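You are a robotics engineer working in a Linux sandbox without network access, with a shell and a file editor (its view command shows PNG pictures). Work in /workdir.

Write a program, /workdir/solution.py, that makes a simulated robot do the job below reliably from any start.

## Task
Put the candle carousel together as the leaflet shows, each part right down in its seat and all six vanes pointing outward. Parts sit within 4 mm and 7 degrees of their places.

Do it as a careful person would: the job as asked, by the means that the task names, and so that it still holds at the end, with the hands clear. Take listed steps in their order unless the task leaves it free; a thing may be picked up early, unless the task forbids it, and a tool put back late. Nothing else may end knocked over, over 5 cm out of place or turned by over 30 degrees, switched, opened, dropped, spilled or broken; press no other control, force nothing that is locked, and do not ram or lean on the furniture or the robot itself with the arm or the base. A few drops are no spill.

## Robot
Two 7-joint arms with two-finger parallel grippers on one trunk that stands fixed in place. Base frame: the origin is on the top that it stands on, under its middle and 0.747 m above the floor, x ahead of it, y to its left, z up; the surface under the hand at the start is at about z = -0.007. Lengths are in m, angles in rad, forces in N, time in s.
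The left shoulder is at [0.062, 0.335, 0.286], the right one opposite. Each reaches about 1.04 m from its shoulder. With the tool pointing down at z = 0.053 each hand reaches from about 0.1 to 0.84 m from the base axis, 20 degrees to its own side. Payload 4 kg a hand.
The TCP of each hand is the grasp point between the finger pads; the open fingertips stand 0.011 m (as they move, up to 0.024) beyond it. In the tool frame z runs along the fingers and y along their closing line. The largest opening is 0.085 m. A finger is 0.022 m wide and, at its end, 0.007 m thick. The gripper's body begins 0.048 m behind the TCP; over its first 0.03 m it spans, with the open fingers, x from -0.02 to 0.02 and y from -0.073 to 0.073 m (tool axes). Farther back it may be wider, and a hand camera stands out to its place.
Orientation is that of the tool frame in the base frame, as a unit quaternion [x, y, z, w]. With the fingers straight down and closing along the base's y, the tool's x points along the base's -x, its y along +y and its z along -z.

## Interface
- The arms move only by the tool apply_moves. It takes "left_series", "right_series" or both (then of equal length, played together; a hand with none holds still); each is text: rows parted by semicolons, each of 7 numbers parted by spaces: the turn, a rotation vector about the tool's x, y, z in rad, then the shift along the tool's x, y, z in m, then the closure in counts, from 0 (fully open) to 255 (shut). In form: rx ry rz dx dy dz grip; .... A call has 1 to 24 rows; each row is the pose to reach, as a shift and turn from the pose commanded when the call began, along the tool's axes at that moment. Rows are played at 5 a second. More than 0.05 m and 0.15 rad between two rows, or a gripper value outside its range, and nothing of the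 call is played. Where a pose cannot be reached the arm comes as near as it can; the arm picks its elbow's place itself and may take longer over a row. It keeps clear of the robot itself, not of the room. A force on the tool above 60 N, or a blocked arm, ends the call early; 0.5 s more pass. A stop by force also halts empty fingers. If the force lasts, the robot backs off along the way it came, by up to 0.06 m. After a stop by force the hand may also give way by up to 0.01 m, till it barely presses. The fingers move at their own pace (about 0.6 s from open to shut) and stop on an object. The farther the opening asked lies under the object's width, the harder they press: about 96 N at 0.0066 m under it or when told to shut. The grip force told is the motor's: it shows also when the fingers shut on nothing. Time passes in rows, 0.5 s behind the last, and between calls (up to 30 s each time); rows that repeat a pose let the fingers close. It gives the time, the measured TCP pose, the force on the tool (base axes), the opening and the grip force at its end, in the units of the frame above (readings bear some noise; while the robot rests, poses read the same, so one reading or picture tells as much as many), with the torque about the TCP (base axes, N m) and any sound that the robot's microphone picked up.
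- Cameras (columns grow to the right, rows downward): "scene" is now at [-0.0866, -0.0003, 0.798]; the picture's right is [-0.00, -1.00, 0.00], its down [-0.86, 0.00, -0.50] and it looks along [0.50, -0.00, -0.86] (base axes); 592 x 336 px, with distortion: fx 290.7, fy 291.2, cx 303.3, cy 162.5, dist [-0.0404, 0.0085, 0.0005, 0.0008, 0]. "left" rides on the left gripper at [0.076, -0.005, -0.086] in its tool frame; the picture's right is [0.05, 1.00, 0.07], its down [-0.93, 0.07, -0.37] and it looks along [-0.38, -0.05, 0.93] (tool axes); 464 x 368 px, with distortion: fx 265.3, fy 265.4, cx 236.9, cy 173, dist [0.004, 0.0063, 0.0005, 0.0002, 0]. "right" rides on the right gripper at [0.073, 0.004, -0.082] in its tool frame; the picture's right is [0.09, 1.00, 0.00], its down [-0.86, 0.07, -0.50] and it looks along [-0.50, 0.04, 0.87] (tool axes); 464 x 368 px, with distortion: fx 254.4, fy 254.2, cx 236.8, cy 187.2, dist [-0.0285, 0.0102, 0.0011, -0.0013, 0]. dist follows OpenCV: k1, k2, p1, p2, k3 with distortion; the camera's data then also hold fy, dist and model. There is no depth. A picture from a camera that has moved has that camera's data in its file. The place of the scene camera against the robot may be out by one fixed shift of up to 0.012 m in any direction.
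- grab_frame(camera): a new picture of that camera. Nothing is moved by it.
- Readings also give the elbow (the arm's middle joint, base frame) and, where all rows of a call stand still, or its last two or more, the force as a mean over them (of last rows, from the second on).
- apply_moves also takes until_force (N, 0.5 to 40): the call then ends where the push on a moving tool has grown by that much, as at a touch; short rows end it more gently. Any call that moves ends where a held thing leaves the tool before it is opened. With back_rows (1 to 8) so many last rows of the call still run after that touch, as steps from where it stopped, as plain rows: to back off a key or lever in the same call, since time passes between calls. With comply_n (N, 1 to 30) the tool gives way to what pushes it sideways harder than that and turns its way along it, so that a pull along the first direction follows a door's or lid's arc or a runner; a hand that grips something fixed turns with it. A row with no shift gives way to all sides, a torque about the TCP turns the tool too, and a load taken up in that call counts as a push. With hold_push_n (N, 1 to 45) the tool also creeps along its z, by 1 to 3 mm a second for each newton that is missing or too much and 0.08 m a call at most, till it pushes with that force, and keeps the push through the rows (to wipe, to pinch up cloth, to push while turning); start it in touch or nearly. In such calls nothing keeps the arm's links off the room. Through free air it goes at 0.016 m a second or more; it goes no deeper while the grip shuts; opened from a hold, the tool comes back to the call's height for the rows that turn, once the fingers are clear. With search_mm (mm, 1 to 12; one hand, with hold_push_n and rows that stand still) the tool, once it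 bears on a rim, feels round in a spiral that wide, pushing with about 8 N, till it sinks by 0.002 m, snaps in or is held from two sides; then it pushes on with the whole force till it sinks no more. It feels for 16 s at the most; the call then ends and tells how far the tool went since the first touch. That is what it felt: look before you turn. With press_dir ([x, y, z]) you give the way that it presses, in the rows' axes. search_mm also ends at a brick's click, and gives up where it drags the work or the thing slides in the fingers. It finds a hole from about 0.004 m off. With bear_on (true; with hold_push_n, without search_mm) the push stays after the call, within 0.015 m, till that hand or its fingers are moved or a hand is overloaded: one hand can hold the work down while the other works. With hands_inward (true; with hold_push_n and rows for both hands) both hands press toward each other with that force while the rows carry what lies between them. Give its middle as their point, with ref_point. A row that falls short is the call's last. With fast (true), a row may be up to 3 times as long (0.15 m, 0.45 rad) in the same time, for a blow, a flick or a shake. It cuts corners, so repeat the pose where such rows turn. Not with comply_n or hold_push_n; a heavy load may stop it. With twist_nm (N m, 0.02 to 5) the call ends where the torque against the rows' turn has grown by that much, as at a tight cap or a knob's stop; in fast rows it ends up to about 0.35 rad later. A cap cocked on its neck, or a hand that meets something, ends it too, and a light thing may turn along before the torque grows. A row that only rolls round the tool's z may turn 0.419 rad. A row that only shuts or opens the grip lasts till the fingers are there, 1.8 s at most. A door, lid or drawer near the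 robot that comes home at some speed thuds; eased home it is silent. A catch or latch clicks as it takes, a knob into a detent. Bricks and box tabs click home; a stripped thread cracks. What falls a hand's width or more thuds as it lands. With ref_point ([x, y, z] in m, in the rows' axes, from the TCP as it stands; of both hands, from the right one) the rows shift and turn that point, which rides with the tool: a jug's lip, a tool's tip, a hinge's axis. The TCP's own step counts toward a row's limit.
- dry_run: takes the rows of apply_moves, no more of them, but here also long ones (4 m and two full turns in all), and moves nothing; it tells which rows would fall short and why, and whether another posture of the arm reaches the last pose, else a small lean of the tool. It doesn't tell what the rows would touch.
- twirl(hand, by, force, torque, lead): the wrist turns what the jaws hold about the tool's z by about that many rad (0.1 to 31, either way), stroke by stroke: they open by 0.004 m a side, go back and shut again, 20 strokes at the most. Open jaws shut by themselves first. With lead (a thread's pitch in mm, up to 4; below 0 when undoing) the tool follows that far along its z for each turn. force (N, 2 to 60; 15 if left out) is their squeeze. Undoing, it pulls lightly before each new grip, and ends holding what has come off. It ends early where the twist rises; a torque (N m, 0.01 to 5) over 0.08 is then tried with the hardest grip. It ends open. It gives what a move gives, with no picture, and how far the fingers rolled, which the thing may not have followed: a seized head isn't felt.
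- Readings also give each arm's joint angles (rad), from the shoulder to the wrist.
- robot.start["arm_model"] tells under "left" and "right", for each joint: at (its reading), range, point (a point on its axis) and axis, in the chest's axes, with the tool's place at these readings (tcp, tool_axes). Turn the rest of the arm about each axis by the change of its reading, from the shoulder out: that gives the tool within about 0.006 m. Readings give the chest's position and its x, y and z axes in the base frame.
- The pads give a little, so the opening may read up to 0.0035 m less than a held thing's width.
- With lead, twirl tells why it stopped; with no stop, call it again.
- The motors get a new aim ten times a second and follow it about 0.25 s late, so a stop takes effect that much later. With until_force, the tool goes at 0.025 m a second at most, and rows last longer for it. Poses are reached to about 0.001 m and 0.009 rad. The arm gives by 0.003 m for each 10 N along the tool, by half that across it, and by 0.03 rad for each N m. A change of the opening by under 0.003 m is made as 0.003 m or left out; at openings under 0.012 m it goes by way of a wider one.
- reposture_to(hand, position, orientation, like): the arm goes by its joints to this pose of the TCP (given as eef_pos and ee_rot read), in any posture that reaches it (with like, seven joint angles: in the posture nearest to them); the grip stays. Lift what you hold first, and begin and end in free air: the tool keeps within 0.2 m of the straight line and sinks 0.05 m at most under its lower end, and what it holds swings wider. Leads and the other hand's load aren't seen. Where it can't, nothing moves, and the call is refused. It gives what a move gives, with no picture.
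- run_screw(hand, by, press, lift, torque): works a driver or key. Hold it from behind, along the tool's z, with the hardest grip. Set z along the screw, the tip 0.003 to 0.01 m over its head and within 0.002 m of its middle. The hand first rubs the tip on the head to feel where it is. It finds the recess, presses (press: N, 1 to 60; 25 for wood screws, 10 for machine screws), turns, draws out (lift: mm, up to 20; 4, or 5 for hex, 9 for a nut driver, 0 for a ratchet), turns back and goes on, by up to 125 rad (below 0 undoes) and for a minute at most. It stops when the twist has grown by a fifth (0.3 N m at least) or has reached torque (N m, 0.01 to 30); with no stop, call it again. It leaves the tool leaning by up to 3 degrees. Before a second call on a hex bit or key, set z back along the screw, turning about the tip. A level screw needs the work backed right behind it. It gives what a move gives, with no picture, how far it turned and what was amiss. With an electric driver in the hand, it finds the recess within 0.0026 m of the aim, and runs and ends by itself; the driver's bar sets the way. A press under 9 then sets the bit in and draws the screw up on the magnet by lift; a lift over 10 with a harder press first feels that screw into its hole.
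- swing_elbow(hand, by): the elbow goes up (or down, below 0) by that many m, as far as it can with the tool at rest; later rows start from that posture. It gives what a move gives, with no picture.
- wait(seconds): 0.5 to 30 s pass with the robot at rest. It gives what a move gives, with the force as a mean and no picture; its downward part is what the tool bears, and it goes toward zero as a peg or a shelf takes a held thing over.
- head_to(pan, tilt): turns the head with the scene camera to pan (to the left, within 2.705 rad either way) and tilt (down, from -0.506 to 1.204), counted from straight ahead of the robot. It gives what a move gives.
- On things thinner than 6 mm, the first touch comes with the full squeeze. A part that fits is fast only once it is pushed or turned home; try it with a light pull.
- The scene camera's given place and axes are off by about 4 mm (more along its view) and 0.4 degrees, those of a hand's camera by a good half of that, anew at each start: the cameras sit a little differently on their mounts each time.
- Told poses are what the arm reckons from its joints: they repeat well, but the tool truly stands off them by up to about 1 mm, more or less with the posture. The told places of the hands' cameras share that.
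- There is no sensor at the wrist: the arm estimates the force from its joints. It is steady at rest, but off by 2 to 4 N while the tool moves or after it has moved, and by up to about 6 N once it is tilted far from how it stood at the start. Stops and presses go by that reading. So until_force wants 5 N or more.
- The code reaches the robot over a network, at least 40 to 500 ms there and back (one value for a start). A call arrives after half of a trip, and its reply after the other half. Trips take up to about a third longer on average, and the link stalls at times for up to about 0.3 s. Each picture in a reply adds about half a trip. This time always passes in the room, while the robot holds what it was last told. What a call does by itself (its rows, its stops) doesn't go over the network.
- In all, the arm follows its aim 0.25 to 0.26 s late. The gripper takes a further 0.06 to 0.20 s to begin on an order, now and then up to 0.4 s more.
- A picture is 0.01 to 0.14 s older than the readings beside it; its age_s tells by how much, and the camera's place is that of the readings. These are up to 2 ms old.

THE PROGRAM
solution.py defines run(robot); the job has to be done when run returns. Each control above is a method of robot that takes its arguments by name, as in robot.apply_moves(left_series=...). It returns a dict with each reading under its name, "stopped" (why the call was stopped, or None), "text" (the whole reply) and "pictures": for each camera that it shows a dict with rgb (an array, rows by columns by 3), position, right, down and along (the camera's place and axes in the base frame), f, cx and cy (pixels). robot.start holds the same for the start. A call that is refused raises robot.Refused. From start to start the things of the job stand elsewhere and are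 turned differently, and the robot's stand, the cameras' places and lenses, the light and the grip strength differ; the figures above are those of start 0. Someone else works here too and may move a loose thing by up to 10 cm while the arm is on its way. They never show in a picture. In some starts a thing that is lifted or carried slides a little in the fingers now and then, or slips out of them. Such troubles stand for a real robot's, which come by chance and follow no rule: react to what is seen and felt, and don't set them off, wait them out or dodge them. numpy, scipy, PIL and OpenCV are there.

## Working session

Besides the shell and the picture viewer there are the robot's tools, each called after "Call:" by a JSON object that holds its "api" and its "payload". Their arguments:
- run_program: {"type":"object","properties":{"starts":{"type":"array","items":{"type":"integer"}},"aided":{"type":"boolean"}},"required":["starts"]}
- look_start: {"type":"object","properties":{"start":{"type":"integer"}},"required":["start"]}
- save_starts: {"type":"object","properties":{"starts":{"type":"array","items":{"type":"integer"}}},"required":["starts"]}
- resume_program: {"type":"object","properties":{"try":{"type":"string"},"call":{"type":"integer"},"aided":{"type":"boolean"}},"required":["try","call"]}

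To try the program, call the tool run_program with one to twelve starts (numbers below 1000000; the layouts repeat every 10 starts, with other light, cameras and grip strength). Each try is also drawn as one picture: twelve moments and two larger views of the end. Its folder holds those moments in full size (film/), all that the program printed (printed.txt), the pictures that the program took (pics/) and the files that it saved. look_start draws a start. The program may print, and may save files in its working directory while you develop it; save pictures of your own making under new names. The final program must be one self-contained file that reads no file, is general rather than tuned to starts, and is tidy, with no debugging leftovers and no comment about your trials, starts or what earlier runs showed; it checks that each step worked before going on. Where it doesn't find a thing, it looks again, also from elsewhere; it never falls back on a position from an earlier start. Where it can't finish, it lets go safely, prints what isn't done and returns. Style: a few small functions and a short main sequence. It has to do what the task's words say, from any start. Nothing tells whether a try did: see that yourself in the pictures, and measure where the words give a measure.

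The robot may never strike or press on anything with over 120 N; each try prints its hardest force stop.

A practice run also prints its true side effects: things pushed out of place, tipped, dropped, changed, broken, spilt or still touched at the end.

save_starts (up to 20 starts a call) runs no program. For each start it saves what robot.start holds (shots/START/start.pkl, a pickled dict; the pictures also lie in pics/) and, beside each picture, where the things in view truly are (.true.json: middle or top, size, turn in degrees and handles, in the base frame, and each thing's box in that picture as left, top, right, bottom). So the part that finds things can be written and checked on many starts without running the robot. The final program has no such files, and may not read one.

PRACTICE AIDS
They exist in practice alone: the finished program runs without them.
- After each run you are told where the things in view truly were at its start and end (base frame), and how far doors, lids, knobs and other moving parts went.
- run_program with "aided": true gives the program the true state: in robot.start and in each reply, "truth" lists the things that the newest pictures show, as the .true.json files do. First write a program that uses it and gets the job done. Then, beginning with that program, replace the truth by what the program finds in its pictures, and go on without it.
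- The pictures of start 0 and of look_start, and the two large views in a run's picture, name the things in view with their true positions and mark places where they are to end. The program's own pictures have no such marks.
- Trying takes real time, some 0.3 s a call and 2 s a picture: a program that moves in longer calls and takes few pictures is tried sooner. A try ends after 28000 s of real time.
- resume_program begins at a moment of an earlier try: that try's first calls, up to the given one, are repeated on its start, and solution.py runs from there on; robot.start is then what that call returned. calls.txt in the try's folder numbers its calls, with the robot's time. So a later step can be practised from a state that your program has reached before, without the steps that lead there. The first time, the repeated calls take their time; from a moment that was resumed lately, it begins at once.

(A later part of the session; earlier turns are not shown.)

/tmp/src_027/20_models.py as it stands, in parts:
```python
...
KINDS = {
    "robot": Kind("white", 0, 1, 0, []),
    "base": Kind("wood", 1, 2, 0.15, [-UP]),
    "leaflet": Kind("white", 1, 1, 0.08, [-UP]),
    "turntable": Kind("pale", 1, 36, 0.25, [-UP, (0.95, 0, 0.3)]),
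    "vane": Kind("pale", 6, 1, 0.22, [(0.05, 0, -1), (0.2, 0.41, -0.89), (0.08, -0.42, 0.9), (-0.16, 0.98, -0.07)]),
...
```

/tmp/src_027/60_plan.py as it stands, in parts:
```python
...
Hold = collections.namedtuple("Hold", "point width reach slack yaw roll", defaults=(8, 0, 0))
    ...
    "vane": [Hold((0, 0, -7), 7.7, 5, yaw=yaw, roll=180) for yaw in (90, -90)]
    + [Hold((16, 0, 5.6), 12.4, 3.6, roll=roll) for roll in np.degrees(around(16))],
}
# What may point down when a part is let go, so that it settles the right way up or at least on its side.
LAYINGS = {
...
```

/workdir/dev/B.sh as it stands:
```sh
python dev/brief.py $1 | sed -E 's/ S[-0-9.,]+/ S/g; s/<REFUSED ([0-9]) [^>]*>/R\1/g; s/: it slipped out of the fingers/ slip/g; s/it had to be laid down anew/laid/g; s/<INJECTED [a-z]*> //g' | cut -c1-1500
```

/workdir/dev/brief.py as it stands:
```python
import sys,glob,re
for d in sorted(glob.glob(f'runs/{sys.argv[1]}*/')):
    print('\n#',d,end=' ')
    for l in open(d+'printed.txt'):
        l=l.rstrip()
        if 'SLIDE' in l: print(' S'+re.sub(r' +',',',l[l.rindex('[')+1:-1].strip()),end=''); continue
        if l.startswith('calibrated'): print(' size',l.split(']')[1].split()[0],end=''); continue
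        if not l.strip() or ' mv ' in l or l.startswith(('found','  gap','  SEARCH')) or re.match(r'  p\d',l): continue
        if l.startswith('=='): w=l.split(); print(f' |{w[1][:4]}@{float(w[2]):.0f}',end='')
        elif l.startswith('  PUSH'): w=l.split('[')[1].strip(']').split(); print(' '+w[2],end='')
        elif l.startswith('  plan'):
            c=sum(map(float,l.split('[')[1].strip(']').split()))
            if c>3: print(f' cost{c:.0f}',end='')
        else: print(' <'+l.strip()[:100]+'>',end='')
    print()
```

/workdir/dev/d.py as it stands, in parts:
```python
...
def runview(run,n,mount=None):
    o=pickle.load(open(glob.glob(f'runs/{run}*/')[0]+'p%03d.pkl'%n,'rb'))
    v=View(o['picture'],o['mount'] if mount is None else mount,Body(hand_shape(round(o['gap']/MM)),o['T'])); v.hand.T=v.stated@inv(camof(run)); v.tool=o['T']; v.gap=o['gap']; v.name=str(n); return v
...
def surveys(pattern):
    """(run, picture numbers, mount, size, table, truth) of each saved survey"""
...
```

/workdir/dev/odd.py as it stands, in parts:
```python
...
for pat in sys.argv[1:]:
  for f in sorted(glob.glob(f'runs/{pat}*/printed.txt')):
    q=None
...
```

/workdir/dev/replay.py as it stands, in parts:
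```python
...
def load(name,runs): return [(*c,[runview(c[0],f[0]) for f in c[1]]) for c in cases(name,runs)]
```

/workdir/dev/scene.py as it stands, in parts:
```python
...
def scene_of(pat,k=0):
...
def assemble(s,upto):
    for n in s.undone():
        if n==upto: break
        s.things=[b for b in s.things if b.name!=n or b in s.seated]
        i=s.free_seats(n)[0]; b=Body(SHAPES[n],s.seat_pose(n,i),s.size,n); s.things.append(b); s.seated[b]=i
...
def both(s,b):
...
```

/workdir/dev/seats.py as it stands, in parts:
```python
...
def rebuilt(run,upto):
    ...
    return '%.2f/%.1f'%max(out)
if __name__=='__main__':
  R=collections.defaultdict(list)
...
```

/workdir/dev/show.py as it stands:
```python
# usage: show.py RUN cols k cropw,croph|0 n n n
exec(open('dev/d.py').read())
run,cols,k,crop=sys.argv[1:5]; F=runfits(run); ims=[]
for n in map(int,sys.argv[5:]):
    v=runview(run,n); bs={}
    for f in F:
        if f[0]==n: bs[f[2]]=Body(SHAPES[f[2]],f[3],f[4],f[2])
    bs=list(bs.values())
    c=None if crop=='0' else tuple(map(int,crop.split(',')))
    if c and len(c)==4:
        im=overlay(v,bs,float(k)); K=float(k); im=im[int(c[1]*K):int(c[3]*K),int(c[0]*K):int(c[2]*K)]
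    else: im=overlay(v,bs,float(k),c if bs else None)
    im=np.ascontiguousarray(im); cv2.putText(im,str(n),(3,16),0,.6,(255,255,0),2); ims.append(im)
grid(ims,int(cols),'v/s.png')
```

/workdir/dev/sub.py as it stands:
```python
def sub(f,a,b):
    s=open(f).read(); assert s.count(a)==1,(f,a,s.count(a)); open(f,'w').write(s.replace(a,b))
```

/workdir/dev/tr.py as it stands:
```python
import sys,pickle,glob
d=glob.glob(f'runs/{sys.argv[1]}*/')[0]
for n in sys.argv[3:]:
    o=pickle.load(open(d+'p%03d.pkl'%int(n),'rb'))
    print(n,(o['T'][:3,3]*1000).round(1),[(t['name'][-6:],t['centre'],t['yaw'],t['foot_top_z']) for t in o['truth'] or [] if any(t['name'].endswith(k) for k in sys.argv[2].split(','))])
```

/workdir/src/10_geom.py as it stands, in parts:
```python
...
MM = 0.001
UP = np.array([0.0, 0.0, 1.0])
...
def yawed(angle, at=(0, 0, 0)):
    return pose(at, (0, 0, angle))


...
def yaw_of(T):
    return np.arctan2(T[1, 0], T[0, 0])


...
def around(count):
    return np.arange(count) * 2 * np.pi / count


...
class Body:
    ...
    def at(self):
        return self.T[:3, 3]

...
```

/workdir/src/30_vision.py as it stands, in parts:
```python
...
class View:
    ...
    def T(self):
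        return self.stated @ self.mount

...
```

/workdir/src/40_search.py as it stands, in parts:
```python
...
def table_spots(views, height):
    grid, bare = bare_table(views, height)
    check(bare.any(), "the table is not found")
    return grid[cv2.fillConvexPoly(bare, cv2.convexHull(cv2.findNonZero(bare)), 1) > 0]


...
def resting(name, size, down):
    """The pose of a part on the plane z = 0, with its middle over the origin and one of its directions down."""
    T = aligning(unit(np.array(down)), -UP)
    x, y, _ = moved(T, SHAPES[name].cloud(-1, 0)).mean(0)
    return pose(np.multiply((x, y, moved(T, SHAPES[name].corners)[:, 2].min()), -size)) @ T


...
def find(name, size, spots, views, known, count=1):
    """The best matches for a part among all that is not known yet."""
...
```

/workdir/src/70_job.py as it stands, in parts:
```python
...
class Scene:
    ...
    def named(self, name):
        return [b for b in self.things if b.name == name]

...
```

Call:
{"api": "run_program", "payload": {"starts": [160,161,162,163,164,165,166,167,168,169,175,176], "aided": true}}

```text
start 160: the program ran to its end; ended at 925 s after 462 calls; force stops 0; side effects: none; picture: runs/029_start160/film.png
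truly, at the start (base frame, m): carousel base middle [0.391, -0.154, 0.013], turned 137.0 degrees; turntable middle [0.209, -0.06, 0.066], turned 142.0 degrees; toy fir middle [0.165, 0.245, 0.021], turned 160.0 degrees; toy snowman middle [0.337, 0.068, 0.02], turned -177.0 degrees; turned post middle [0.417, 0.069, 0.055], turned 99.0 degrees; turned post middle [0.374, 0.015, 0.055], turned 115.0 degrees; cross beam middle [0.555, -0.102, -0.002], turned 142.0 degrees; small candle middle [0.259, 0.102, 0.025], turned 96.0 degrees; small candle middle [0.361, 0.183, 0.025], turned 116.0 degrees; small candle middle [0.375, 0.125, 0.025], turned 95.0 degrees; small candle middle [0.316, 0.167, 0.025], turned 140.0 degrees; vane hub middle [0.484, -0.326, 0.005], turned -156.0 degrees; vane middle [0.698, -0.294, 0.013], turned -46.0 degrees; vane middle [0.661, -0.33, 0.013], turned -46.0 degrees; vane middle [0.623, -0.366, 0.013], turned -46.0 degrees; vane middle [0.586, -0.401, 0.013], turned -46.0 degrees
truly, at the end (base frame, m): carousel base middle [0.391, -0.152, 0.013], turned 137.0 degrees; turntable middle [0.391, -0.152, 0.085], turned 105.0 degrees; toy fir middle [0.42, -0.144, 0.048], turned 159.0 degrees; toy snowman middle [0.362, -0.16, 0.047], turned 156.0 degrees; turned post middle [0.339, -0.102, 0.071], turned 58.0 degrees; turned post middle [0.444, -0.201, 0.071], turned 74.0 degrees; cross beam middle [0.391, -0.151, 0.124], turned 137.0 degrees; small candle middle [0.374, -0.224, 0.044], turned -27.0 degrees; small candle middle [0.462, -0.13, 0.044], turned 91.0 degrees; small candle middle [0.32, -0.173, 0.044], turned -177.0 degrees; small candle middle [0.408, -0.08, 0.044], turned 65.0 degrees; vane hub middle [0.391, -0.152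, 0.153], turned -119.0 degrees; vane middle [0.326, -0.152, 0.163], turned -179.0 degrees; vane middle [0.455, -0.151, 0.165], turned 1.0 degrees; vane middle [0.423, -0.096, 0.164], turned 61.0 degrees; vane middle [0.423, -0.207, 0.164], turned -59.0 degrees

start 161: the program ran to its end; ended at 951 s after 458 calls; force stops 0; side effects: none; picture: runs/029_start161/film.png
truly, at the start (base frame, m): carousel base middle [0.416, -0.053, 0.018], turned 146.0 degrees; turntable middle [0.205, 0.044, 0.073], turned 164.0 degrees; toy fir middle [0.159, 0.152, 0.027], turned -58.0 degrees; toy snowman middle [0.124, -0.099, 0.026], turned 76.0 degrees; turned post middle [0.332, 0.106, 0.062], turned 157.0 degrees; turned post middle [0.41, 0.163, 0.062], turned 121.0 degrees; cross beam middle [0.538, 0.043, 0.003], turned 143.0 degrees; small candle middle [0.363, 0.151, 0.031], turned 129.0 degrees; small candle middle [0.262, 0.178, 0.031], turned 129.0 degrees; small candle middle [0.327, 0.244, 0.031], turned 141.0 degrees; small candle middle [0.304, 0.159, 0.031], turned 167.0 degrees; vane hub middle [0.528, -0.196, 0.01], turned -47.0 degrees; vane middle [0.768, -0.17, 0.019], turned -46.0 degrees; vane middle [0.729, -0.208, 0.019], turned -46.0 degrees; vane middle [0.69, -0.245, 0.019], turned -46.0 degrees; vane middle [0.651, -0.282, 0.019], turned -46.0 degrees
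truly, at the end (base frame, m): carousel base middle [0.347, -0.017, 0.018], turned 146.0 degrees; turntable middle [0.347, -0.017, 0.094], turned 144.0 degrees; toy snowman middle [0.328, -0.042, 0.054], turned -14.0 degrees; turned post middle [0.285, 0.026, 0.079], turned 157.0 degrees; turned post middle [0.409, -0.059, 0.079], turned 80.0 degrees; cross beam middle [0.347, -0.017, 0.134], turned 146.0 degrees; small candle middle [0.341, -0.093, 0.05], turned 87.0 degrees; small candle middle [0.278, -0.05, 0.05], turned -15.0 degrees; small candle middle [0.416, 0.017, 0.05], turned 67.0 degrees; small candle middle [0.353, 0.06, 0.05], turned 136.0 degrees; vane hub middle [0.347, -0.016, 0.164], turned -51.0 degrees; vane middle [0.413, -0.006, 0.175], turned 9.0 degrees; vane middle [0.281, -0.027, 0.175], turned -171.0 degrees; vane middle [0.323, -0.079, 0.176], turned -111.0 degrees; vane middle [0.371, 0.046, 0.175], turned 69.0 degrees; vane middle [0.305, 0.036, 0.175], turned 129.0 degrees

start 162: the program ran to its end; ended at 816 s after 434 calls; force stops 0; side effects: none; picture: runs/029_start162/film.png
truly, at the start (base frame, m): carousel base middle [0.389, -0.102, 0.014], turned 127.0 degrees; turntable middle [0.198, 0.04, 0.067], turned 150.0 degrees; toy fir middle [0.217, -0.204, 0.023], turned 32.0 degrees; toy snowman middle [0.191, 0.189, 0.022], turned 158.0 degrees; turned post middle [0.325, 0.063, 0.056], turned 142.0 degrees; turned post middle [0.26, 0.144, 0.056], turned 163.0 degrees; cross beam middle [0.565, 0.002, 0.0], turned 117.0 degrees; small candle middle [0.436, 0.146, 0.027], turned 166.0 degrees; small candle middle [0.365, 0.198, 0.027], turned 107.0 degrees; small candle middle [0.334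, 0.13, 0.027], turned 165.0 degrees; small candle middle [0.306, 0.245, 0.027], turned 159.0 degrees; vane hub middle [0.488, -0.244, 0.006], turned 172.0 degrees; vane middle [0.732, -0.362, 0.001], turned 37.0 degrees; vane middle [0.716, -0.2, 0.015], turned -44.0 degrees; vane middle [0.68, -0.237, 0.015], turned -44.0 degrees; vane middle [0.644, -0.274, 0.015], turned -44.0 degrees
truly, at the end (base frame, m): carousel base middle [0.389, -0.101, 0.014], turned 127.0 degrees; turntable middle [0.389, -0.101, 0.087], turned 140.0 degrees; toy fir middle [0.408, -0.079, 0.05], turned 34.0 degrees; toy snowman middle [0.369, -0.124, 0.048], turned 133.0 degrees; turned post middle [0.345, -0.044, 0.073], turned 162.0 degrees; turned post middle [0.432, -0.159, 0.073], turned 94.0 degrees; cross beam middle [0.389, -0.101, 0.125], turned -53.0 degrees; small candle middle [0.462, -0.093, 0.045], turned 80.0 degrees; small candle middle [0.36, -0.169, 0.045], turned 158.0 degrees; small candle middle [0.315, -0.11, 0.045], turned 48.0 degrees; vane hub middle [0.389, -0.101, 0.154], turned -111.0 degrees; vane middle [0.325, -0.111, 0.165], turned -171.0 degrees; vane middle [0.412, -0.041, 0.164], turned 69.0 degrees; vane middle [0.452, -0.091, 0.165], turned 9.0 degrees; vane middle [0.43, -0.151, 0.166], turned -51.0 degrees; vane middle [0.348, -0.051, 0.164], turned 129.0 degrees

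start 163: the program ran to its end; ended at 848 s after 450 calls; force stops 0; side effects: none; picture: runs/029_start163/film.png
truly, at the start (base frame, m): carousel base middle [0.383, -0.082, 0.019], turned -58.0 degrees; turntable middle [0.096, -0.105, 0.076], turned 62.0 degrees; toy fir middle [0.237, 0.193, 0.028], turned 108.0 degrees; toy snowman middle [0.143, 0.045, 0.027], turned -69.0 degrees; turned post middle [0.414, 0.103, 0.064], turned 171.0 degrees; turned post middle [0.228, 0.066, 0.064], turned 142.0 degrees; cross beam middle [0.573, 0.0, 0.004], turned 138.0 degrees; small candle middle [0.258, 0.131, 0.032], turned 165.0 degrees; small candle middle [0.32, 0.142, 0.032], turned 127.0 degrees; small candle middle [0.33, 0.101, 0.032], turned 104.0 degrees; small candle middle [0.279, 0.244, 0.032], turned 125.0 degrees; vane hub middle [0.584, -0.161, 0.011], turned -142.0 degrees; vane middle [0.769, -0.173, 0.02], turned -46.0 degrees; vane middle [0.729, -0.211, 0.02], turned -46.0 degrees; vane middle [0.689, -0.249, 0.02], turned -46.0 degrees; vane middle [0.649, -0.288, 0.02], turned -46.0 degrees
truly, at the end (base frame, m): carousel base middle [0.383, -0.081, 0.019], turned -58.0 degrees; turntable middle [0.383, -0.081, 0.097], turned 179.0 degrees; toy snowman middle [0.384, -0.048, 0.056], turned -52.0 degrees; turned post middle [0.342, -0.016, 0.082], turned -177.0 degrees; turned post middle [0.425, -0.147, 0.082], turned 79.0 degrees; cross beam middle [0.383, -0.081, 0.138], turned -58.0 degrees; small candle middle [0.304, -0.084, 0.052], turned -78.0 degrees; small candle middle [0.42, -0.012, 0.052], turned 65.0 degrees; small candle middle [0.346, -0.152, 0.052], turned 71.0 degrees; small candle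 middle [0.462, -0.078, 0.052], turned 102.0 degrees; vane hub middle [0.383, -0.081, 0.169], turned -119.0 degrees; vane middle [0.419, -0.141, 0.181], turned -59.0 degrees; vane middle [0.417, -0.021, 0.18], turned 61.0 degrees; vane middle [0.35, -0.141, 0.181], turned -119.0 degrees; vane middle [0.348, -0.022, 0.18], turned 121.0 degrees; vane middle [0.452, -0.08, 0.181], turned 1.0 degrees

start 164: the program ran to its end; ended at 1398 s after 670 calls; force stops 0; side effects: none; picture: runs/029_start164/film.png
truly, at the start (base frame, m): carousel base middle [0.449, -0.05, 0.013], turned 154.0 degrees; turntable middle [0.155, -0.133, 0.068], turned -155.0 degrees; toy fir middle [0.187, 0.209, 0.022], turned -134.0 degrees; toy snowman middle [0.281, 0.182, 0.02], turned -28.0 degrees; turned post middle [0.332, 0.051, 0.056], turned 113.0 degrees; turned post middle [0.356, 0.101, 0.056], turned 126.0 degrees; cross beam middle [0.527, 0.083, -0.002], turned -36.0 degrees; small candle middle [0.431, 0.192, 0.026], turned 134.0 degrees; small candle middle [0.373, 0.134, 0.026], turned 110.0 degrees; small candle middle [0.314, 0.217, 0.026], turned 176.0 degrees; small candle middle [0.23, 0.202, 0.026], turned 158.0 degrees; vane hub middle [0.661, -0.071, 0.004], turned -1.0 degrees; vane middle [0.882, -0.231, 0.005], turned -76.0 degrees; vane middle [0.735, -0.175, 0.014], turned -39.0 degrees; vane middle [0.701, -0.217, 0.014], turned -39.0 degrees; vane middle [0.667, -0.258, 0.014], turned -39.0 degrees
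truly, at the end (base frame, m): carousel base middle [0.449, -0.05, 0.013], turned 154.0 degrees; turntable middle [0.449, -0.051, 0.088], turned 161.0 degrees; toy fir middle [0.439, -0.08, 0.05], turned -127.0 degrees; turned post middle [0.382, -0.018, 0.073], turned 85.0 degrees; turned post middle [0.516, -0.083, 0.073], turned 95.0 degrees; cross beam middle [0.449, -0.05, 0.128], turned -26.0 degrees; small candle middle [0.385, -0.093, 0.045], turned 75.0 degrees; small candle middle [0.454, -0.127, 0.045], turned 0.0 degrees; small candle middle [0.512, -0.008, 0.045], turned 122.0 degrees; small candle middle [0.444, 0.026, 0.045], turned 46.0 degrees; vane hub middle [0.449, -0.051, 0.158], turned 66.0 degrees; vane middle [0.882, -0.231, 0.005], turned -76.0 degrees; vane middle [0.487, -0.105, 0.17], turned -54.0 degrees; vane middle [0.421, -0.111, 0.169], turned -114.0 degrees; vane middle [0.476, 0.01, 0.17], turned 65.0 degrees; vane middle [0.409, 0.004, 0.169], turned 125.0 degrees

start 165: the program ran to its end; ended at 889 s after 443 calls; force stops 0; side effects: none; picture: runs/029_start165/film.png
truly, at the start (base frame, m): carousel base middle [0.34, -0.17, 0.013], turned 118.0 degrees; turntable middle [0.137, -0.064, 0.069], turned -52.0 degrees; toy fir middle [0.059, 0.078, 0.022], turned 149.0 degrees; toy snowman middle [0.129, 0.077, 0.021], turned 95.0 degrees; turned post middle [0.288, 0.035, 0.058], turned 159.0 degrees; turned post middle [0.207, 0.071, 0.058], turned 160.0 degrees; cross beam middle [0.432, -0.01, -0.002], turned -37.0 degrees; small candle middle [0.337, 0.062, 0.026], turned 162.0 degrees; small candle middle [0.263, 0.004, 0.026], turned 104.0 degrees; small candle middle [0.265, 0.066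, 0.026], turned 173.0 degrees; small candle middle [0.254, 0.155, 0.026], turned 131.0 degrees; vane hub middle [0.598, -0.117, 0.005], turned -99.0 degrees; vane middle [0.763, -0.226, -0.001], turned -24.0 degrees; vane middle [0.663, -0.244, 0.014], turned -40.0 degrees; vane middle [0.628, -0.286, 0.014], turned -40.0 degrees; vane middle [0.593, -0.329, 0.014], turned -40.0 degrees
truly, at the end (base frame, m): carousel base middle [0.338, -0.171, 0.013], turned 118.0 degrees; turntable middle [0.338, -0.171, 0.09], turned -3.0 degrees; toy fir middle [0.339, -0.139, 0.051], turned 174.0 degrees; turned post middle [0.303, -0.104, 0.075], turned 158.0 degrees; turned post middle [0.373, -0.239, 0.075], turned 94.0 degrees; cross beam middle [0.338, -0.172, 0.131], turned 118.0 degrees; small candle middle [0.26, -0.168, 0.046], turned -77.0 degrees; small candle middle [0.296, -0.238, 0.046], turned 50.0 degrees; small candle middle [0.417, -0.174, 0.046], turned 104.0 degrees; vane hub middle [0.338, -0.171, 0.162], turned -121.0 degrees; vane middle [0.372, -0.231, 0.174], turned -61.0 degrees; vane middle [0.27, -0.17, 0.174], turned 179.0 degrees; vane middle [0.407, -0.172, 0.172], turned -1.0 degrees; vane middle [0.373, -0.112, 0.172], turned 59.0 degrees; vane middle [0.304, -0.23, 0.174], turned -121.0 degrees; vane middle [0.305, -0.111, 0.173], turned 119.0 degrees

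start 166: the program ran to its end; ended at 888 s after 435 calls; force stops 0; side effects: none; picture: runs/029_start166/film.png
truly, at the start (base frame, m): carousel base middle [0.413, -0.212, 0.011], turned -9.0 degrees; turntable middle [0.191, -0.073, 0.065], turned -1.0 degrees; toy fir middle [0.158, 0.077, 0.02], turned 135.0 degrees; toy snowman middle [0.259, 0.079, 0.019], turned 9.0 degrees; turned post middle [0.285, 0.022, 0.054], turned 121.0 degrees; turned post middle [0.212, 0.043, 0.054], turned 168.0 degrees; cross beam middle [0.443, 0.025, -0.004], turned -34.0 degrees; small candle middle [0.399, -0.003, 0.024], turned 161.0 degrees; small candle middle [0.311, 0.073, 0.024], turned 121.0 degrees; small candle middle [0.189, 0.132, 0.024], turned 157.0 degrees; small candle middle [0.079, 0.149, 0.024], turned 165.0 degrees; vane hub middle [0.563, -0.075, 0.003], turned -149.0 degrees; vane middle [0.773, -0.219, 0.012], turned -45.0 degrees; vane middle [0.736, -0.257, 0.012], turned -45.0 degrees; vane middle [0.698, -0.295, 0.012], turned -45.0 degrees; vane middle [0.661, -0.332, 0.012], turned -45.0 degrees
truly, at the end (base frame, m): carousel base middle [0.414, -0.211, 0.011], turned -9.0 degrees; turntable middle [0.414, -0.211, 0.085], turned -20.0 degrees; toy fir middle [0.425, -0.181, 0.047], turned 118.0 degrees; toy snowman middle [0.404, -0.24, 0.046], turned 147.0 degrees; turned post middle [0.487, -0.223, 0.071], turned 88.0 degrees; turned post middle [0.341, -0.2, 0.071], turned 125.0 degrees; cross beam middle [0.415, -0.212, 0.125], turned -9.0 degrees; small candle middle [0.442, -0.282, 0.043], turned 108.0 degrees; small candle middle [0.387, -0.141, 0.043], turned 79.0 degrees; small candle middle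 [0.366, -0.27, 0.043], turned 94.0 degrees; small candle middle [0.462, -0.152, 0.043], turned 163.0 degrees; vane hub middle [0.414, -0.211, 0.155], turned -126.0 degrees; vane middle [0.48, -0.218, 0.166], turned -6.0 degrees; vane middle [0.376, -0.265, 0.166], turned -126.0 degrees; vane middle [0.442, -0.271, 0.166], turned -66.0 degrees; vane middle [0.453, -0.157, 0.166], turned 54.0 degrees

start 167: the program ran to its end; ended at 1057 s after 494 calls; force stops 0; side effects: none; picture: runs/029_start167/film.png
truly, at the start (base frame, m): carousel base middle [0.38, -0.15, 0.014], turned 166.0 degrees; turntable middle [0.14, -0.052, 0.069], turned 156.0 degrees; toy fir middle [0.337, 0.19, 0.023], turned -82.0 degrees; toy snowman middle [0.079, 0.129, 0.022], turned -108.0 degrees; turned post middle [0.259, -0.019, 0.057], turned 139.0 degrees; turned post middle [0.286, 0.048, 0.057], turned 155.0 degrees; cross beam middle [0.467, -0.012, 0.0], turned 140.0 degrees; small candle middle [0.359, 0.079, 0.027], turned 121.0 degrees; small candle middle [0.251, 0.082, 0.027], turned 107.0 degrees; small candle middle [0.149, 0.133, 0.027], turned 110.0 degrees; small candle middle [0.211, 0.159, 0.027], turned 151.0 degrees; vane hub middle [0.624, -0.107, 0.006], turned 154.0 degrees; vane middle [0.723, -0.257, 0.015], turned -42.0 degrees; vane middle [0.687, -0.296, 0.015], turned -42.0 degrees; vane middle [0.652, -0.335, 0.015], turned -42.0 degrees; vane middle [0.616, -0.375, 0.015], turned -42.0 degrees
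truly, at the end (base frame, m): carousel base middle [0.38, -0.15, 0.014], turned 166.0 degrees; turntable middle [0.38, -0.15, 0.088], turned 165.0 degrees; toy fir middle [0.388, -0.12, 0.051], turned -20.0 degrees; turned post middle [0.308, -0.132, 0.074], turned 120.0 degrees; turned post middle [0.451, -0.168, 0.074], turned 116.0 degrees; cross beam middle [0.38, -0.15, 0.128], turned -14.0 degrees; small candle middle [0.359, -0.078, 0.046], turned 71.0 degrees; small candle middle [0.4, -0.223, 0.046], turned -15.0 degrees; small candle middle [0.327, -0.204, 0.046], turned 86.0 degrees; vane hub middle [0.38, -0.15, 0.158], turned 61.0 degrees; vane middle [0.314, -0.152, 0.168], turned -179.0 degrees; vane middle [0.446, -0.149, 0.169], turned 1.0 degrees; vane middle [0.348, -0.208, 0.168], turned -119.0 degrees; vane middle [0.412, -0.093, 0.17], turned 61.0 degrees; vane middle [0.346, -0.094, 0.169], turned 121.0 degrees; vane middle [0.414, -0.207, 0.168], turned -59.0 degrees

start 168: the program ran to its end; ended at 870 s after 445 calls; force stops 0; side effects: none; picture: runs/029_start168/film.png
truly, at the start (base frame, m): carousel base middle [0.403, -0.11, 0.011], turned 148.0 degrees; turntable middle [0.185, -0.07, 0.068], turned 32.0 degrees; toy fir middle [0.107, 0.252, 0.021], turned 100.0 degrees; toy snowman middle [0.238, 0.11, 0.019], turned -120.0 degrees; turned post middle [0.275, 0.047, 0.056], turned 177.0 degrees; turned post middle [0.187, 0.054, 0.056], turned 153.0 degrees; cross beam middle [0.475, 0.034, -0.004], turned 150.0 degrees; small candle middle [0.341, 0.09, 0.025], turned 120.0 degrees; small candle middle [0.298, 0.126, 0.025], turned 148.0 degrees; small candle middle [0.191, 0.116, 0.025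], turned 123.0 degrees; small candle middle [0.24, 0.17, 0.025], turned 112.0 degrees; vane hub middle [0.619, -0.076, 0.003], turned -16.0 degrees; vane middle [0.841, -0.249, -0.003], turned -30.0 degrees; vane middle [0.721, -0.243, 0.012], turned -43.0 degrees; vane middle [0.684, -0.283, 0.012], turned -43.0 degrees; vane middle [0.646, -0.323, 0.012], turned -43.0 degrees
truly, at the end (base frame, m): carousel base middle [0.403, -0.111, 0.011], turned 149.0 degrees; turntable middle [0.403, -0.111, 0.088], turned 25.0 degrees; toy snowman middle [0.417, -0.14, 0.048], turned 158.0 degrees; turned post middle [0.469, -0.15, 0.073], turned 136.0 degrees; turned post middle [0.338, -0.071, 0.073], turned 113.0 degrees; cross beam middle [0.404, -0.111, 0.129], turned 149.0 degrees; small candle middle [0.405, -0.033, 0.044], turned 81.0 degrees; small candle middle [0.335, -0.148, 0.044], turned 110.0 degrees; small candle middle [0.401, -0.189, 0.044], turned 124.0 degrees; small candle middle [0.472, -0.073, 0.044], turned 17.0 degrees; vane hub middle [0.404, -0.11, 0.16], turned -1.0 degrees; vane middle [0.37, -0.051, 0.17], turned 120.0 degrees; vane middle [0.369, -0.169, 0.172], turned -121.0 degrees; vane middle [0.472, -0.111, 0.17], turned -1.0 degrees; vane middle [0.438, -0.052, 0.17], turned 59.0 degrees; vane middle [0.437, -0.17, 0.172], turned -61.0 degrees

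start 169: the program ran to its end; ended at 885 s after 432 calls; force stops 0; side effects: none; picture: runs/029_start169/film.png
truly, at the start (base frame, m): carousel base middle [0.429, -0.122, 0.015], turned 156.0 degrees; turntable middle [0.126, -0.087, 0.07], turned 105.0 degrees; toy fir middle [0.392, 0.073, 0.024], turned 45.0 degrees; toy snowman middle [0.427, 0.164, 0.022], turned 35.0 degrees; turned post middle [0.441, 0.1, 0.058], turned 134.0 degrees; turned post middle [0.22, 0.027, 0.058], turned 113.0 degrees; cross beam middle [0.55, 0.02, 0.0], turned 132.0 degrees; small candle middle [0.473, 0.147, 0.028], turned 134.0 degrees; small candle middle [0.29, 0.055, 0.028], turned 130.0 degrees; small candle middle [0.367, 0.213, 0.028], turned 162.0 degrees; small candle middle [0.319, 0.229, 0.028], turned 96.0 degrees; vane hub middle [0.652, -0.087, 0.006], turned -142.0 degrees; vane middle [0.768, -0.213, 0.016], turned -49.0 degrees; vane middle [0.727, -0.248, 0.015], turned -49.0 degrees; vane middle [0.686, -0.283, 0.016], turned -49.0 degrees; vane middle [0.645, -0.318, 0.015], turned -49.0 degrees
truly, at the end (base frame, m): carousel base middle [0.427, -0.121, 0.015], turned 156.0 degrees; turntable middle [0.427, -0.121, 0.09], turned 138.0 degrees; toy fir middle [0.448, -0.098, 0.052], turned -60.0 degrees; toy snowman middle [0.406, -0.144, 0.05], turned 176.0 degrees; turned post middle [0.495, -0.152, 0.076], turned 112.0 degrees; turned post middle [0.358, -0.09, 0.076], turned 70.0 degrees; cross beam middle [0.427, -0.121, 0.131], turned 156.0 degrees; small candle middle [0.489, -0.076, 0.047], turned 151.0 degrees; small candle middle [0.435, -0.198, 0.047], turned 29.0 degrees; small candle middle [0.419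, -0.044, 0.047], turned 151.0 degrees; small candle middle [0.364, -0.166, 0.047], turned -144.0 degrees; vane hub middle [0.427, -0.121, 0.161], turned -115.0 degrees; vane middle [0.494, -0.115, 0.173], turned 5.0 degrees; vane middle [0.398, -0.182, 0.171], turned -115.0 degrees; vane middle [0.36, -0.127, 0.172], turned -175.0 degrees; vane middle [0.465, -0.176, 0.172], turned -55.0 degrees

start 175: the program ran to its end; ended at 881 s after 441 calls; force stops 0; side effects: none; picture: runs/029_start175/film.png
truly, at the start (base frame, m): carousel base middle [0.34, -0.17, 0.013], turned 118.0 degrees; turntable middle [0.137, -0.064, 0.069], turned -52.0 degrees; toy fir middle [0.059, 0.078, 0.022], turned 149.0 degrees; toy snowman middle [0.129, 0.077, 0.021], turned 95.0 degrees; turned post middle [0.288, 0.035, 0.058], turned 159.0 degrees; turned post middle [0.207, 0.071, 0.058], turned 160.0 degrees; cross beam middle [0.432, -0.01, -0.002], turned -37.0 degrees; small candle middle [0.337, 0.062, 0.026], turned 162.0 degrees; small candle middle [0.263, 0.004, 0.026], turned 104.0 degrees; small candle middle [0.265, 0.066, 0.026], turned 173.0 degrees; small candle middle [0.254, 0.155, 0.026], turned 131.0 degrees; vane hub middle [0.598, -0.117, 0.005], turned -99.0 degrees; vane middle [0.764, -0.232, -0.001], turned -21.0 degrees; vane middle [0.663, -0.244, 0.014], turned -40.0 degrees; vane middle [0.628, -0.286, 0.014], turned -40.0 degrees; vane middle [0.593, -0.329, 0.014], turned -40.0 degrees
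truly, at the end (base frame, m): carousel base middle [0.34, -0.17, 0.013], turned 118.0 degrees; turntable middle [0.34, -0.17, 0.09], turned -8.0 degrees; toy fir middle [0.344, -0.139, 0.051], turned 168.0 degrees; turned post middle [0.303, -0.103, 0.075], turned 162.0 degrees; turned post middle [0.376, -0.237, 0.075], turned 85.0 degrees; cross beam middle [0.339, -0.17, 0.131], turned 118.0 degrees; small candle middle [0.381, -0.104, 0.046], turned -161.0 degrees; small candle middle [0.261, -0.168, 0.046], turned -48.0 degrees; small candle middle [0.299, -0.237, 0.046], turned -125.0 degrees; vane hub middle [0.34, -0.17, 0.162], turned -60.0 degrees; vane middle [0.306, -0.111, 0.174], turned 120.0 degrees; vane middle [0.408, -0.17, 0.172], turned 0.0 degrees; vane middle [0.374, -0.23, 0.173], turned -60.0 degrees; vane middle [0.374, -0.111, 0.173], turned 60.0 degrees; vane middle [0.272, -0.171, 0.174], turned -180.0 degrees; vane middle [0.306, -0.23, 0.174], turned -120.0 degrees

start 176: the program ran to its end; ended at 880 s after 435 calls; force stops 0; side effects: none; picture: runs/029_start176/film.png
truly, at the start (base frame, m): carousel base middle [0.413, -0.212, 0.011], turned -9.0 degrees; turntable middle [0.191, -0.073, 0.065], turned -1.0 degrees; toy fir middle [0.158, 0.077, 0.02], turned 135.0 degrees; toy snowman middle [0.259, 0.079, 0.019], turned 9.0 degrees; turned post middle [0.285, 0.022, 0.054], turned 121.0 degrees; turned post middle [0.212, 0.043, 0.054], turned 168.0 degrees; cross beam middle [0.443, 0.025, -0.004], turned -34.0 degrees; small candle middle [0.399, -0.003, 0.024], turned 161.0 degrees; small candle middle [0.311, 0.073, 0.024], turned 121.0 degrees; small candle middle [0.189, 0.132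, 0.024], turned 157.0 degrees; small candle middle [0.079, 0.149, 0.024], turned 165.0 degrees; vane hub middle [0.563, -0.075, 0.003], turned -149.0 degrees; vane middle [0.773, -0.219, 0.012], turned -45.0 degrees; vane middle [0.736, -0.257, 0.012], turned -45.0 degrees; vane middle [0.698, -0.295, 0.012], turned -45.0 degrees; vane middle [0.661, -0.332, 0.012], turned -45.0 degrees
truly, at the end (base frame, m): carousel base middle [0.413, -0.211, 0.011], turned -9.0 degrees; turntable middle [0.413, -0.211, 0.085], turned -14.0 degrees; toy fir middle [0.42, -0.181, 0.047], turned 133.0 degrees; toy snowman middle [0.405, -0.241, 0.046], turned 168.0 degrees; turned post middle [0.339, -0.2, 0.071], turned 126.0 degrees; cross beam middle [0.413, -0.21, 0.125], turned -9.0 degrees; small candle middle [0.365, -0.27, 0.043], turned 127.0 degrees; small candle middle [0.44, -0.282, 0.043], turned 4.0 degrees; small candle middle [0.46, -0.152, 0.043], turned 96.0 degrees; small candle middle [0.385, -0.14, 0.043], turned -100.0 degrees; vane hub middle [0.413, -0.211, 0.155], turned -127.0 degrees; vane middle [0.479, -0.218, 0.166], turned -7.0 degrees; vane middle [0.386, -0.15, 0.166], turned 113.0 degrees; vane middle [0.452, -0.157, 0.166], turned 53.0 degrees; vane middle [0.347, -0.203, 0.166], turned 173.0 degrees; vane middle [0.439, -0.271, 0.167], turned -67.0 degrees
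```

```bash
cd /workdir && export OMP_NUM_THREADS=1 OPENBLAS_NUM_THREADS=1 && cat > dev/C.sh <<'E'
# only the eventful steps
bash dev/B.sh $1 | sed -E 's/<seats [^>]*> //g; s/\|[a-z]+@[0-9]+ (size [0-9.]+ )?(cost[0-9] )?(S )*-?[0-2]\.[0-9]? ?//g' | grep -v '^$'
E
sed -i 's/cut -c1-1500/cut -c1-3500/' dev/B.sh; bash dev/C.sh 029 | cut -c1-900; grep "found vane" runs/029_start164/printed.txt | cut -c1-250 | head -4
```

```text
# runs/029_start160/  |fir@150 5.1 5.6 5.6 5. 4.8 -1.8 |cand@395 12.5 0.6 |vane@598 3.5 3.2 3.9 3.2 4.9 3. |vane@658 15.8 1.9 |vane@704 cost7 3.8 4.9 4.1 2.3 
# runs/029_start161/  |turn@0 size 0.941 <turntable: the base is not where it was seen> 
# runs/029_start162/  
# runs/029_start163/  |fir@161 4.8 4.5 -2.7 |vane@647 17. 2. |vane@728 cost6 3.7 3.9 3.7 3.7 3.7 3.8 3.7 
# runs/029_start164/  |vane@864 <vane: none is found> |vane@864 cost40 cost40 cost40 <vane: there is no room to take it> |vane@921 <vane: none is found> |vane@955 cost40 cost40 cost40 <vane: there is no room to take it> |vane@1018 <vane: none is found> |vane@1054 cost40 cost40 cost40 <vane: there is no room to take it> |vane@1119 <vane: none is found> |vane@1155 <vane: none is found> |vane@1185 cost40 cost40 cost40 <vane: there is no room to take it> |vane@1251 <vane: none is found> |vane@1287 cost40 cost40 cost40 <vane: there is no room to take it> |vane@1352 <vane: none is found> <Stopped: the vane could not be seated. Not in place: vane.>
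# runs/029_start165/  
# runs/029_start166/  |fir@156 cost4 S S S 5.4 5.1 -0.4 
# runs/029_start167/  |beam@513 <beam slip> |hub@647 <MISSED hub p93> <hub: a part has been moved> |vane@875 cost6 S S S 17.1 3. 2.8 
# runs/029_start168/  |fir@147 cost4 R3 R2 R1 R0 -1.1 |post@455 10.9 11.2 -0.6 |vane@575 cost4 R2 0.1 
# runs/029_start169/  |snow@214 R3 6.8 -0.2 
# runs/029_start175/  |vane@649 R3 -0.4 
# runs/029_start176/  |vane@689 cost12 0. 
found vane [ 597. -270.   15.][0.78 0.64]3 [ 563. -312.   15.][0.77 0.62]3 [ 665. -187.   15.][0.75 0.64]3 [ 699. -145.   15.][0.75 0.64]3 [ 631. -228.   15.][0.75 0.63]3
found vane [ 871. -185.   -3.][0.34 0.56]86
found vane
found vane [ 871. -185.   -4.][0.41 0.58]86
```

```bash
cd /workdir && export OMP_NUM_THREADS=1 OPENBLAS_NUM_THREADS=1 && grep -n "^  p[0-9]* carrier base\|^found vane" runs/029_start164/printed.txt | tail -24 | cut -c1-90 | head -8; python - <<'E'
import pickle,glob
for run in ('029_start164','028_start154','027_start144'):
    o=pickle.load(open(f'runs/{run}/p003.pkl','rb')); print([t for t in o['truth'] if t['name']=='vane'][0])
E
python dev/tr.py 029_start163 vane 112 113 114 115 116 117| cut -c1-400 | tail -3;  python dev/show.py 029_start164 3 1 0 2 3 4
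```

```text
555:  p115 carrier base q 0.56 0.56 [-0.1 -0.3 -0. ] [-0.  -0.   0.1]
592:  p122 carrier base q 0.59 0.59 [-0.2  0.4 -0.3] [ 0. -0. -0.]
621:  p132 carrier base q 0.55 0.55 [ 0.4  0.2 -0.5] [-0.  0. -0.]
625:found vane [ 871. -185.   -3.][0.34 0.56]86
650:  p146 carrier base q 0.53 0.53 [ 0.1  0.2 -0.2] [-0.  0.  0.]
654:found vane
667:  p153 carrier base q 0.52 0.52 [0.1 0.2 0.4] [-0.   0.   0.1]
671:found vane [ 871. -185.   -4.][0.41 0.58]86
{'name': 'vane', 'centre': [0.882, -0.231, 0.005], 'size': [0.104, 0.041, 0.032], 'yaw': -76.0, 'tilt': 86, 'foot_top_z': [-0.025, 0.034]}
{'name': 'vane', 'centre': [0.874, -0.236, -0.001], 'size': [0.104, 0.041, 0.032], 'yaw': -83.0, 'tilt': 27, 'foot_top_z': [-0.034, 0.031]}
{'name': 'vane', 'centre': [0.872, -0.237, -0.001], 'size': [0.104, 0.041, 0.032], 'yaw': -77.0, 'tilt': 27, 'foot_top_z': [-0.034, 0.031]}
115 [349.6 -81.4 229.4] [('vane', [0.768, -0.173, 0.02], -46.0, [0.001, 0.039]), ('vane', [0.728, -0.211, 0.02], -46.0, [0.001, 0.039]), ('vane', [0.35, -0.142, 0.18], -119.0, [0.161, 0.2]), ('vane', [0.347, -0.022, 0.18], 121.0, [0.161, 0.2])]
116 [350.1 -80.7 258.3] [('vane', [0.768, -0.173, 0.02], -46.0, [0.001, 0.039]), ('vane', [0.728, -0.211, 0.02], -46.0, [0.001, 0.039]), ('vane', [0.349, -0.141, 0.181], -119.0, [0.161, 0.2]), ('vane', [0.348, -0.022, 0.18], 121.0, [0.16, 0.199])]
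117 [ 696.9 -191.   257.5] [('vane', [0.768, -0.173, 0.02], -46.0, [0.001, 0.039]), ('vane', [0.728, -0.211, 0.02], -46.0, [0.001, 0.039]), ('vane', [0.349, -0.141, 0.181], -119.0, [0.161, 0.2]), ('vane', [0.348, -0.022, 0.18], 121.0, [0.16, 0.199])]
```

View /workdir/v/s.png

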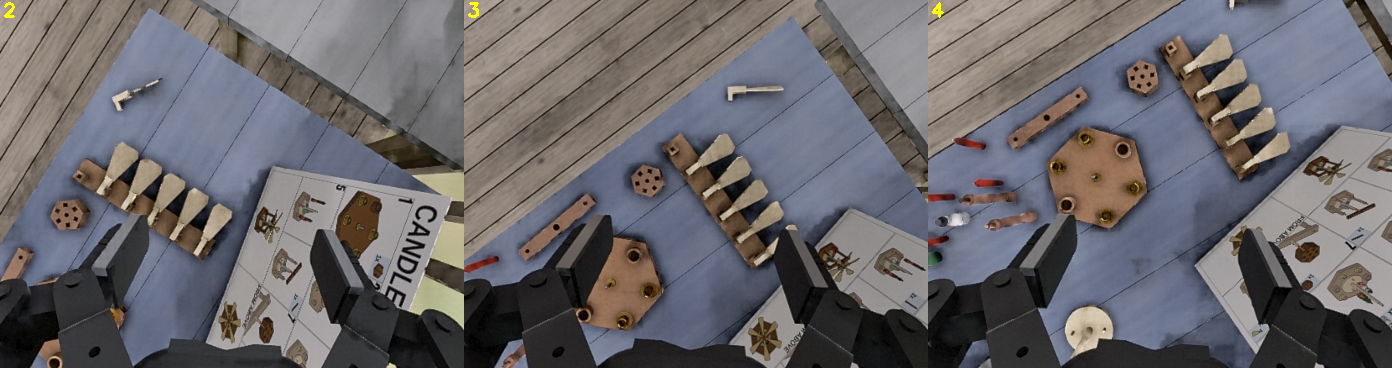

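```bash
cd /workdir && export OMP_NUM_THREADS=1 OPENBLAS_NUM_THREADS=1 && python - <<'E'
exec(open('dev/sub.py').read())
f='src/60_plan.py'
sub(f,'''    + [Hold((16, 0, 5.6), 12.4, 3.6, roll=roll) for roll in np.degrees(around(16))],
''','''    + [Hold((16, 0, 5.6), 12.4, 3.6, roll=roll) for roll in np.degrees(around(16))]
    + [Hold((62, 0, 5.6), 2.4, 0, 12, roll=115)],
''')
E
cat > /tmp/t3.py <<'E'
exec(open('dev/scene.py').read())
KINDS['vane']=KINDS['vane']._replace(least=0.1)
s=scene_of('029_start164'); assemble(s,'vane')
far=max(s.named('vane'),key=lambda b:b.at[0]); s.things=[b for b in s.things if b.name!='vane' or b is far]
print(far.T.round(2)); both(s,far); T0=far.T; c=far.middle*[1,1,0]+UP*s.table
for k,down in enumerate(KINDS['vane'].downs[1:]):
  print(down)
  for yaw in (-110,-90,-65,-45,70,105,135):
    R=resting('vane',s.size,down); far.T=yawed(np.radians(yaw)-yaw_of(R),c)@R; print(yaw,end=''); both(s,far)
E
cat > /tmp/t4.py <<'E'
exec(open('dev/seats.py').read().replace("__name__=='__main__'","0"))
KINDS['vane']=KINDS['vane']._replace(least=0.04)
for pat in sys.argv[1:]:
  for d in sorted(glob.glob(f'runs/{pat}*/')):
   for run,ns,m,truth in surveys(d[5:-1])[:2]:
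    V=[runview(run,n,m.copy()) for n in ns]; s=rebuilt(run,max(ns[-1],16)); 
    if not s.named('base'): continue
    spots=table_spots(V,s.table)
    with contextlib.redirect_stdout(io.StringIO()):
        s.things+=find('leaflet',1.0,spots,V,s.things)
        if not s.named('turntable'): s.things+=find('turntable',s.size,spots,V,s.things)
        k=6-len(s.named('vane')); B=find('vane',s.size,spots,V,s.things,k+2)
    print(run,ns[0],k,*['%.2f'%(b.dbg[0]*b.dbg[1]**.5)+(str((b.at/MM).round()) if i>=k else '') for i,b in enumerate(B) if i>=k-1],flush=True)
E
python /tmp/t3.py > /tmp/o1 & timeout 560 python /tmp/t4.py 029 028; wait; cat /tmp/o1
```

```text
029_start160 1 6 0.42
029_start162 1 6 0.61
029_start163 1 6 0.46
029_start164 1 6
029_start164 126 1 0.25 0.12[265. 368.  15.] 0.11[397. 263.  15.]
029_start165 1 6 0.49
029_start166 1 6 0.54
029_start167 1 6 0.43 0.12[693. -61.   9.] 0.10[410. 170.  19.]
029_start167 78 6 0.42 0.12[694. -61.  10.] 0.10[570.  39.  10.]
029_start168 1 6 0.57
029_start169 1 6 0.46
029_start175 1 6 0.52
029_start176 1 6 0.64 0.09[599. -10.  12.]
028_start140 1 6 0.54 0.12[ 776. -195.    4.]
028_start140 113 3 0.49 0.13[ 716. -125.    5.] 0.11[ 177. -436.    7.]
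028_start142 1 6 0.54 0.09[515. 142.  18.]
028_start142 77 6 0.54 0.10[ 773. -102.   18.] 0.09[596.  66.  18.]
028_start150 1 6 0.38
028_start151 1 6 0.47
028_start153 1 6 0.47
[[ 0.78  0.63  0.04  0.7 ]
 [-0.63  0.78 -0.03 -0.15]
 [-0.05 -0.    1.    0.01]
 [ 0.    0.    0.    1.  ]]
   vane [ 699. -145.   15.] 3 | direct 0.3 x13 yaw0 roll0 pitch0 tilt3 goal1 | lay none  1s
(0.2, 0.41, -0.89)
-110   vane [ 744. -132.    8.] 27 | direct 2.8 x13 yaw0 roll0 pitch-40 tilt56 goal2 | lay none  0s
-90   vane [ 730. -130.    8.] 27 | direct none | lay 6.3 x16 yaw0 roll22 pitch0 tilt12 goal7  2s
-65   vane [ 712. -135.    8.] 27 | direct none | lay 7.9 x16 yaw0 roll22 pitch20 tilt9 goal7  1s
-45   vane [ 701. -143.    8.] 27 | direct none | lay none via(12) none 8s
70   vane [ 719. -211.    8.] 27 | direct 1.0 x13 yaw0 roll0 pitch0 tilt27 goal1 | lay none  0s
105   vane [ 744. -211.    8.] 27 | direct 0.6 x13 yaw0 roll0 pitch0 tilt27 goal1 | lay none  0s
135   vane [ 762. -200.    8.] 27 | direct 0.5 x13 yaw0 roll0 pitch0 tilt27 goal1 | lay none  0s
(0.08, -0.42, 0.9)
-110   vane [ 747. -133.    7.] 155 | direct none | lay none via(6) 19.7 x0 yaw-90 roll180 pitch0 tilt7 goal5 9s
-90   vane [ 733. -130.    7.] 155 | direct none | lay none via(6) 19.7 x0 yaw-90 roll180 pitch0 tilt7 goal5 8s
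-65   vane [ 716. -133.    7.] 155 | direct none | lay none via(6) 19.6 x0 yaw-90 roll180 pitch0 tilt7 goal5 8s
-45   vane [ 703. -141.    7.] 155 | direct none | lay none via(6) 19.9 x0 yaw-90 roll180 pitch0 tilt7 goal5 8s
70   vane [ 716. -210.    7.] 155 | direct none | lay 16.9 x0 yaw90 roll180 pitch-0 tilt45 goal53  1s
105   vane [ 740. -212.    7.] 155 | direct none | lay 16.7 x0 yaw90 roll180 pitch-0 tilt55 goal51  1s
135   vane [ 759. -202.    7.] 155 | direct none | lay 16.8 x0 yaw90 roll180 pitch-0 tilt55 goal51  1s
(-0.16, 0.98, -0.07)
-110   vane [ 741. -132.   -3.] 86 | direct 6.7 x24 yaw0 roll90 pitch-50 tilt41 goal3 | lay none  0s
-90   vane [ 727. -131.   -3.] 86 | direct 7.5 x24 yaw0 roll90 pitch-50 tilt41 goal3 | lay none  0s
-65   vane [ 710. -136.   -3.] 86 | direct 18.5 x24 yaw0 roll90 pitch-40 tilt31 goal3 | lay none  0s
-45   vane [ 699. -146.   -3.] 86 | direct 10.9 x24 yaw0 roll90 pitch-20 tilt11 goal1 | lay none  0s
70   vane [ 721. -212.   -3.] 86 | direct none | lay 5.6 x24 yaw0 roll90 pitch10 tilt20 goal17  1s
105   vane [ 746. -210.   -3.] 86 | direct 9.7 x24 yaw0 roll90 pitch-20 tilt11 goal1 | lay none  0s
135   vane [ 763. -198.   -3.] 86 | direct 6.3 x24 yaw0 roll90 pitch-50 tilt41 goal3 | lay none  0s
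```

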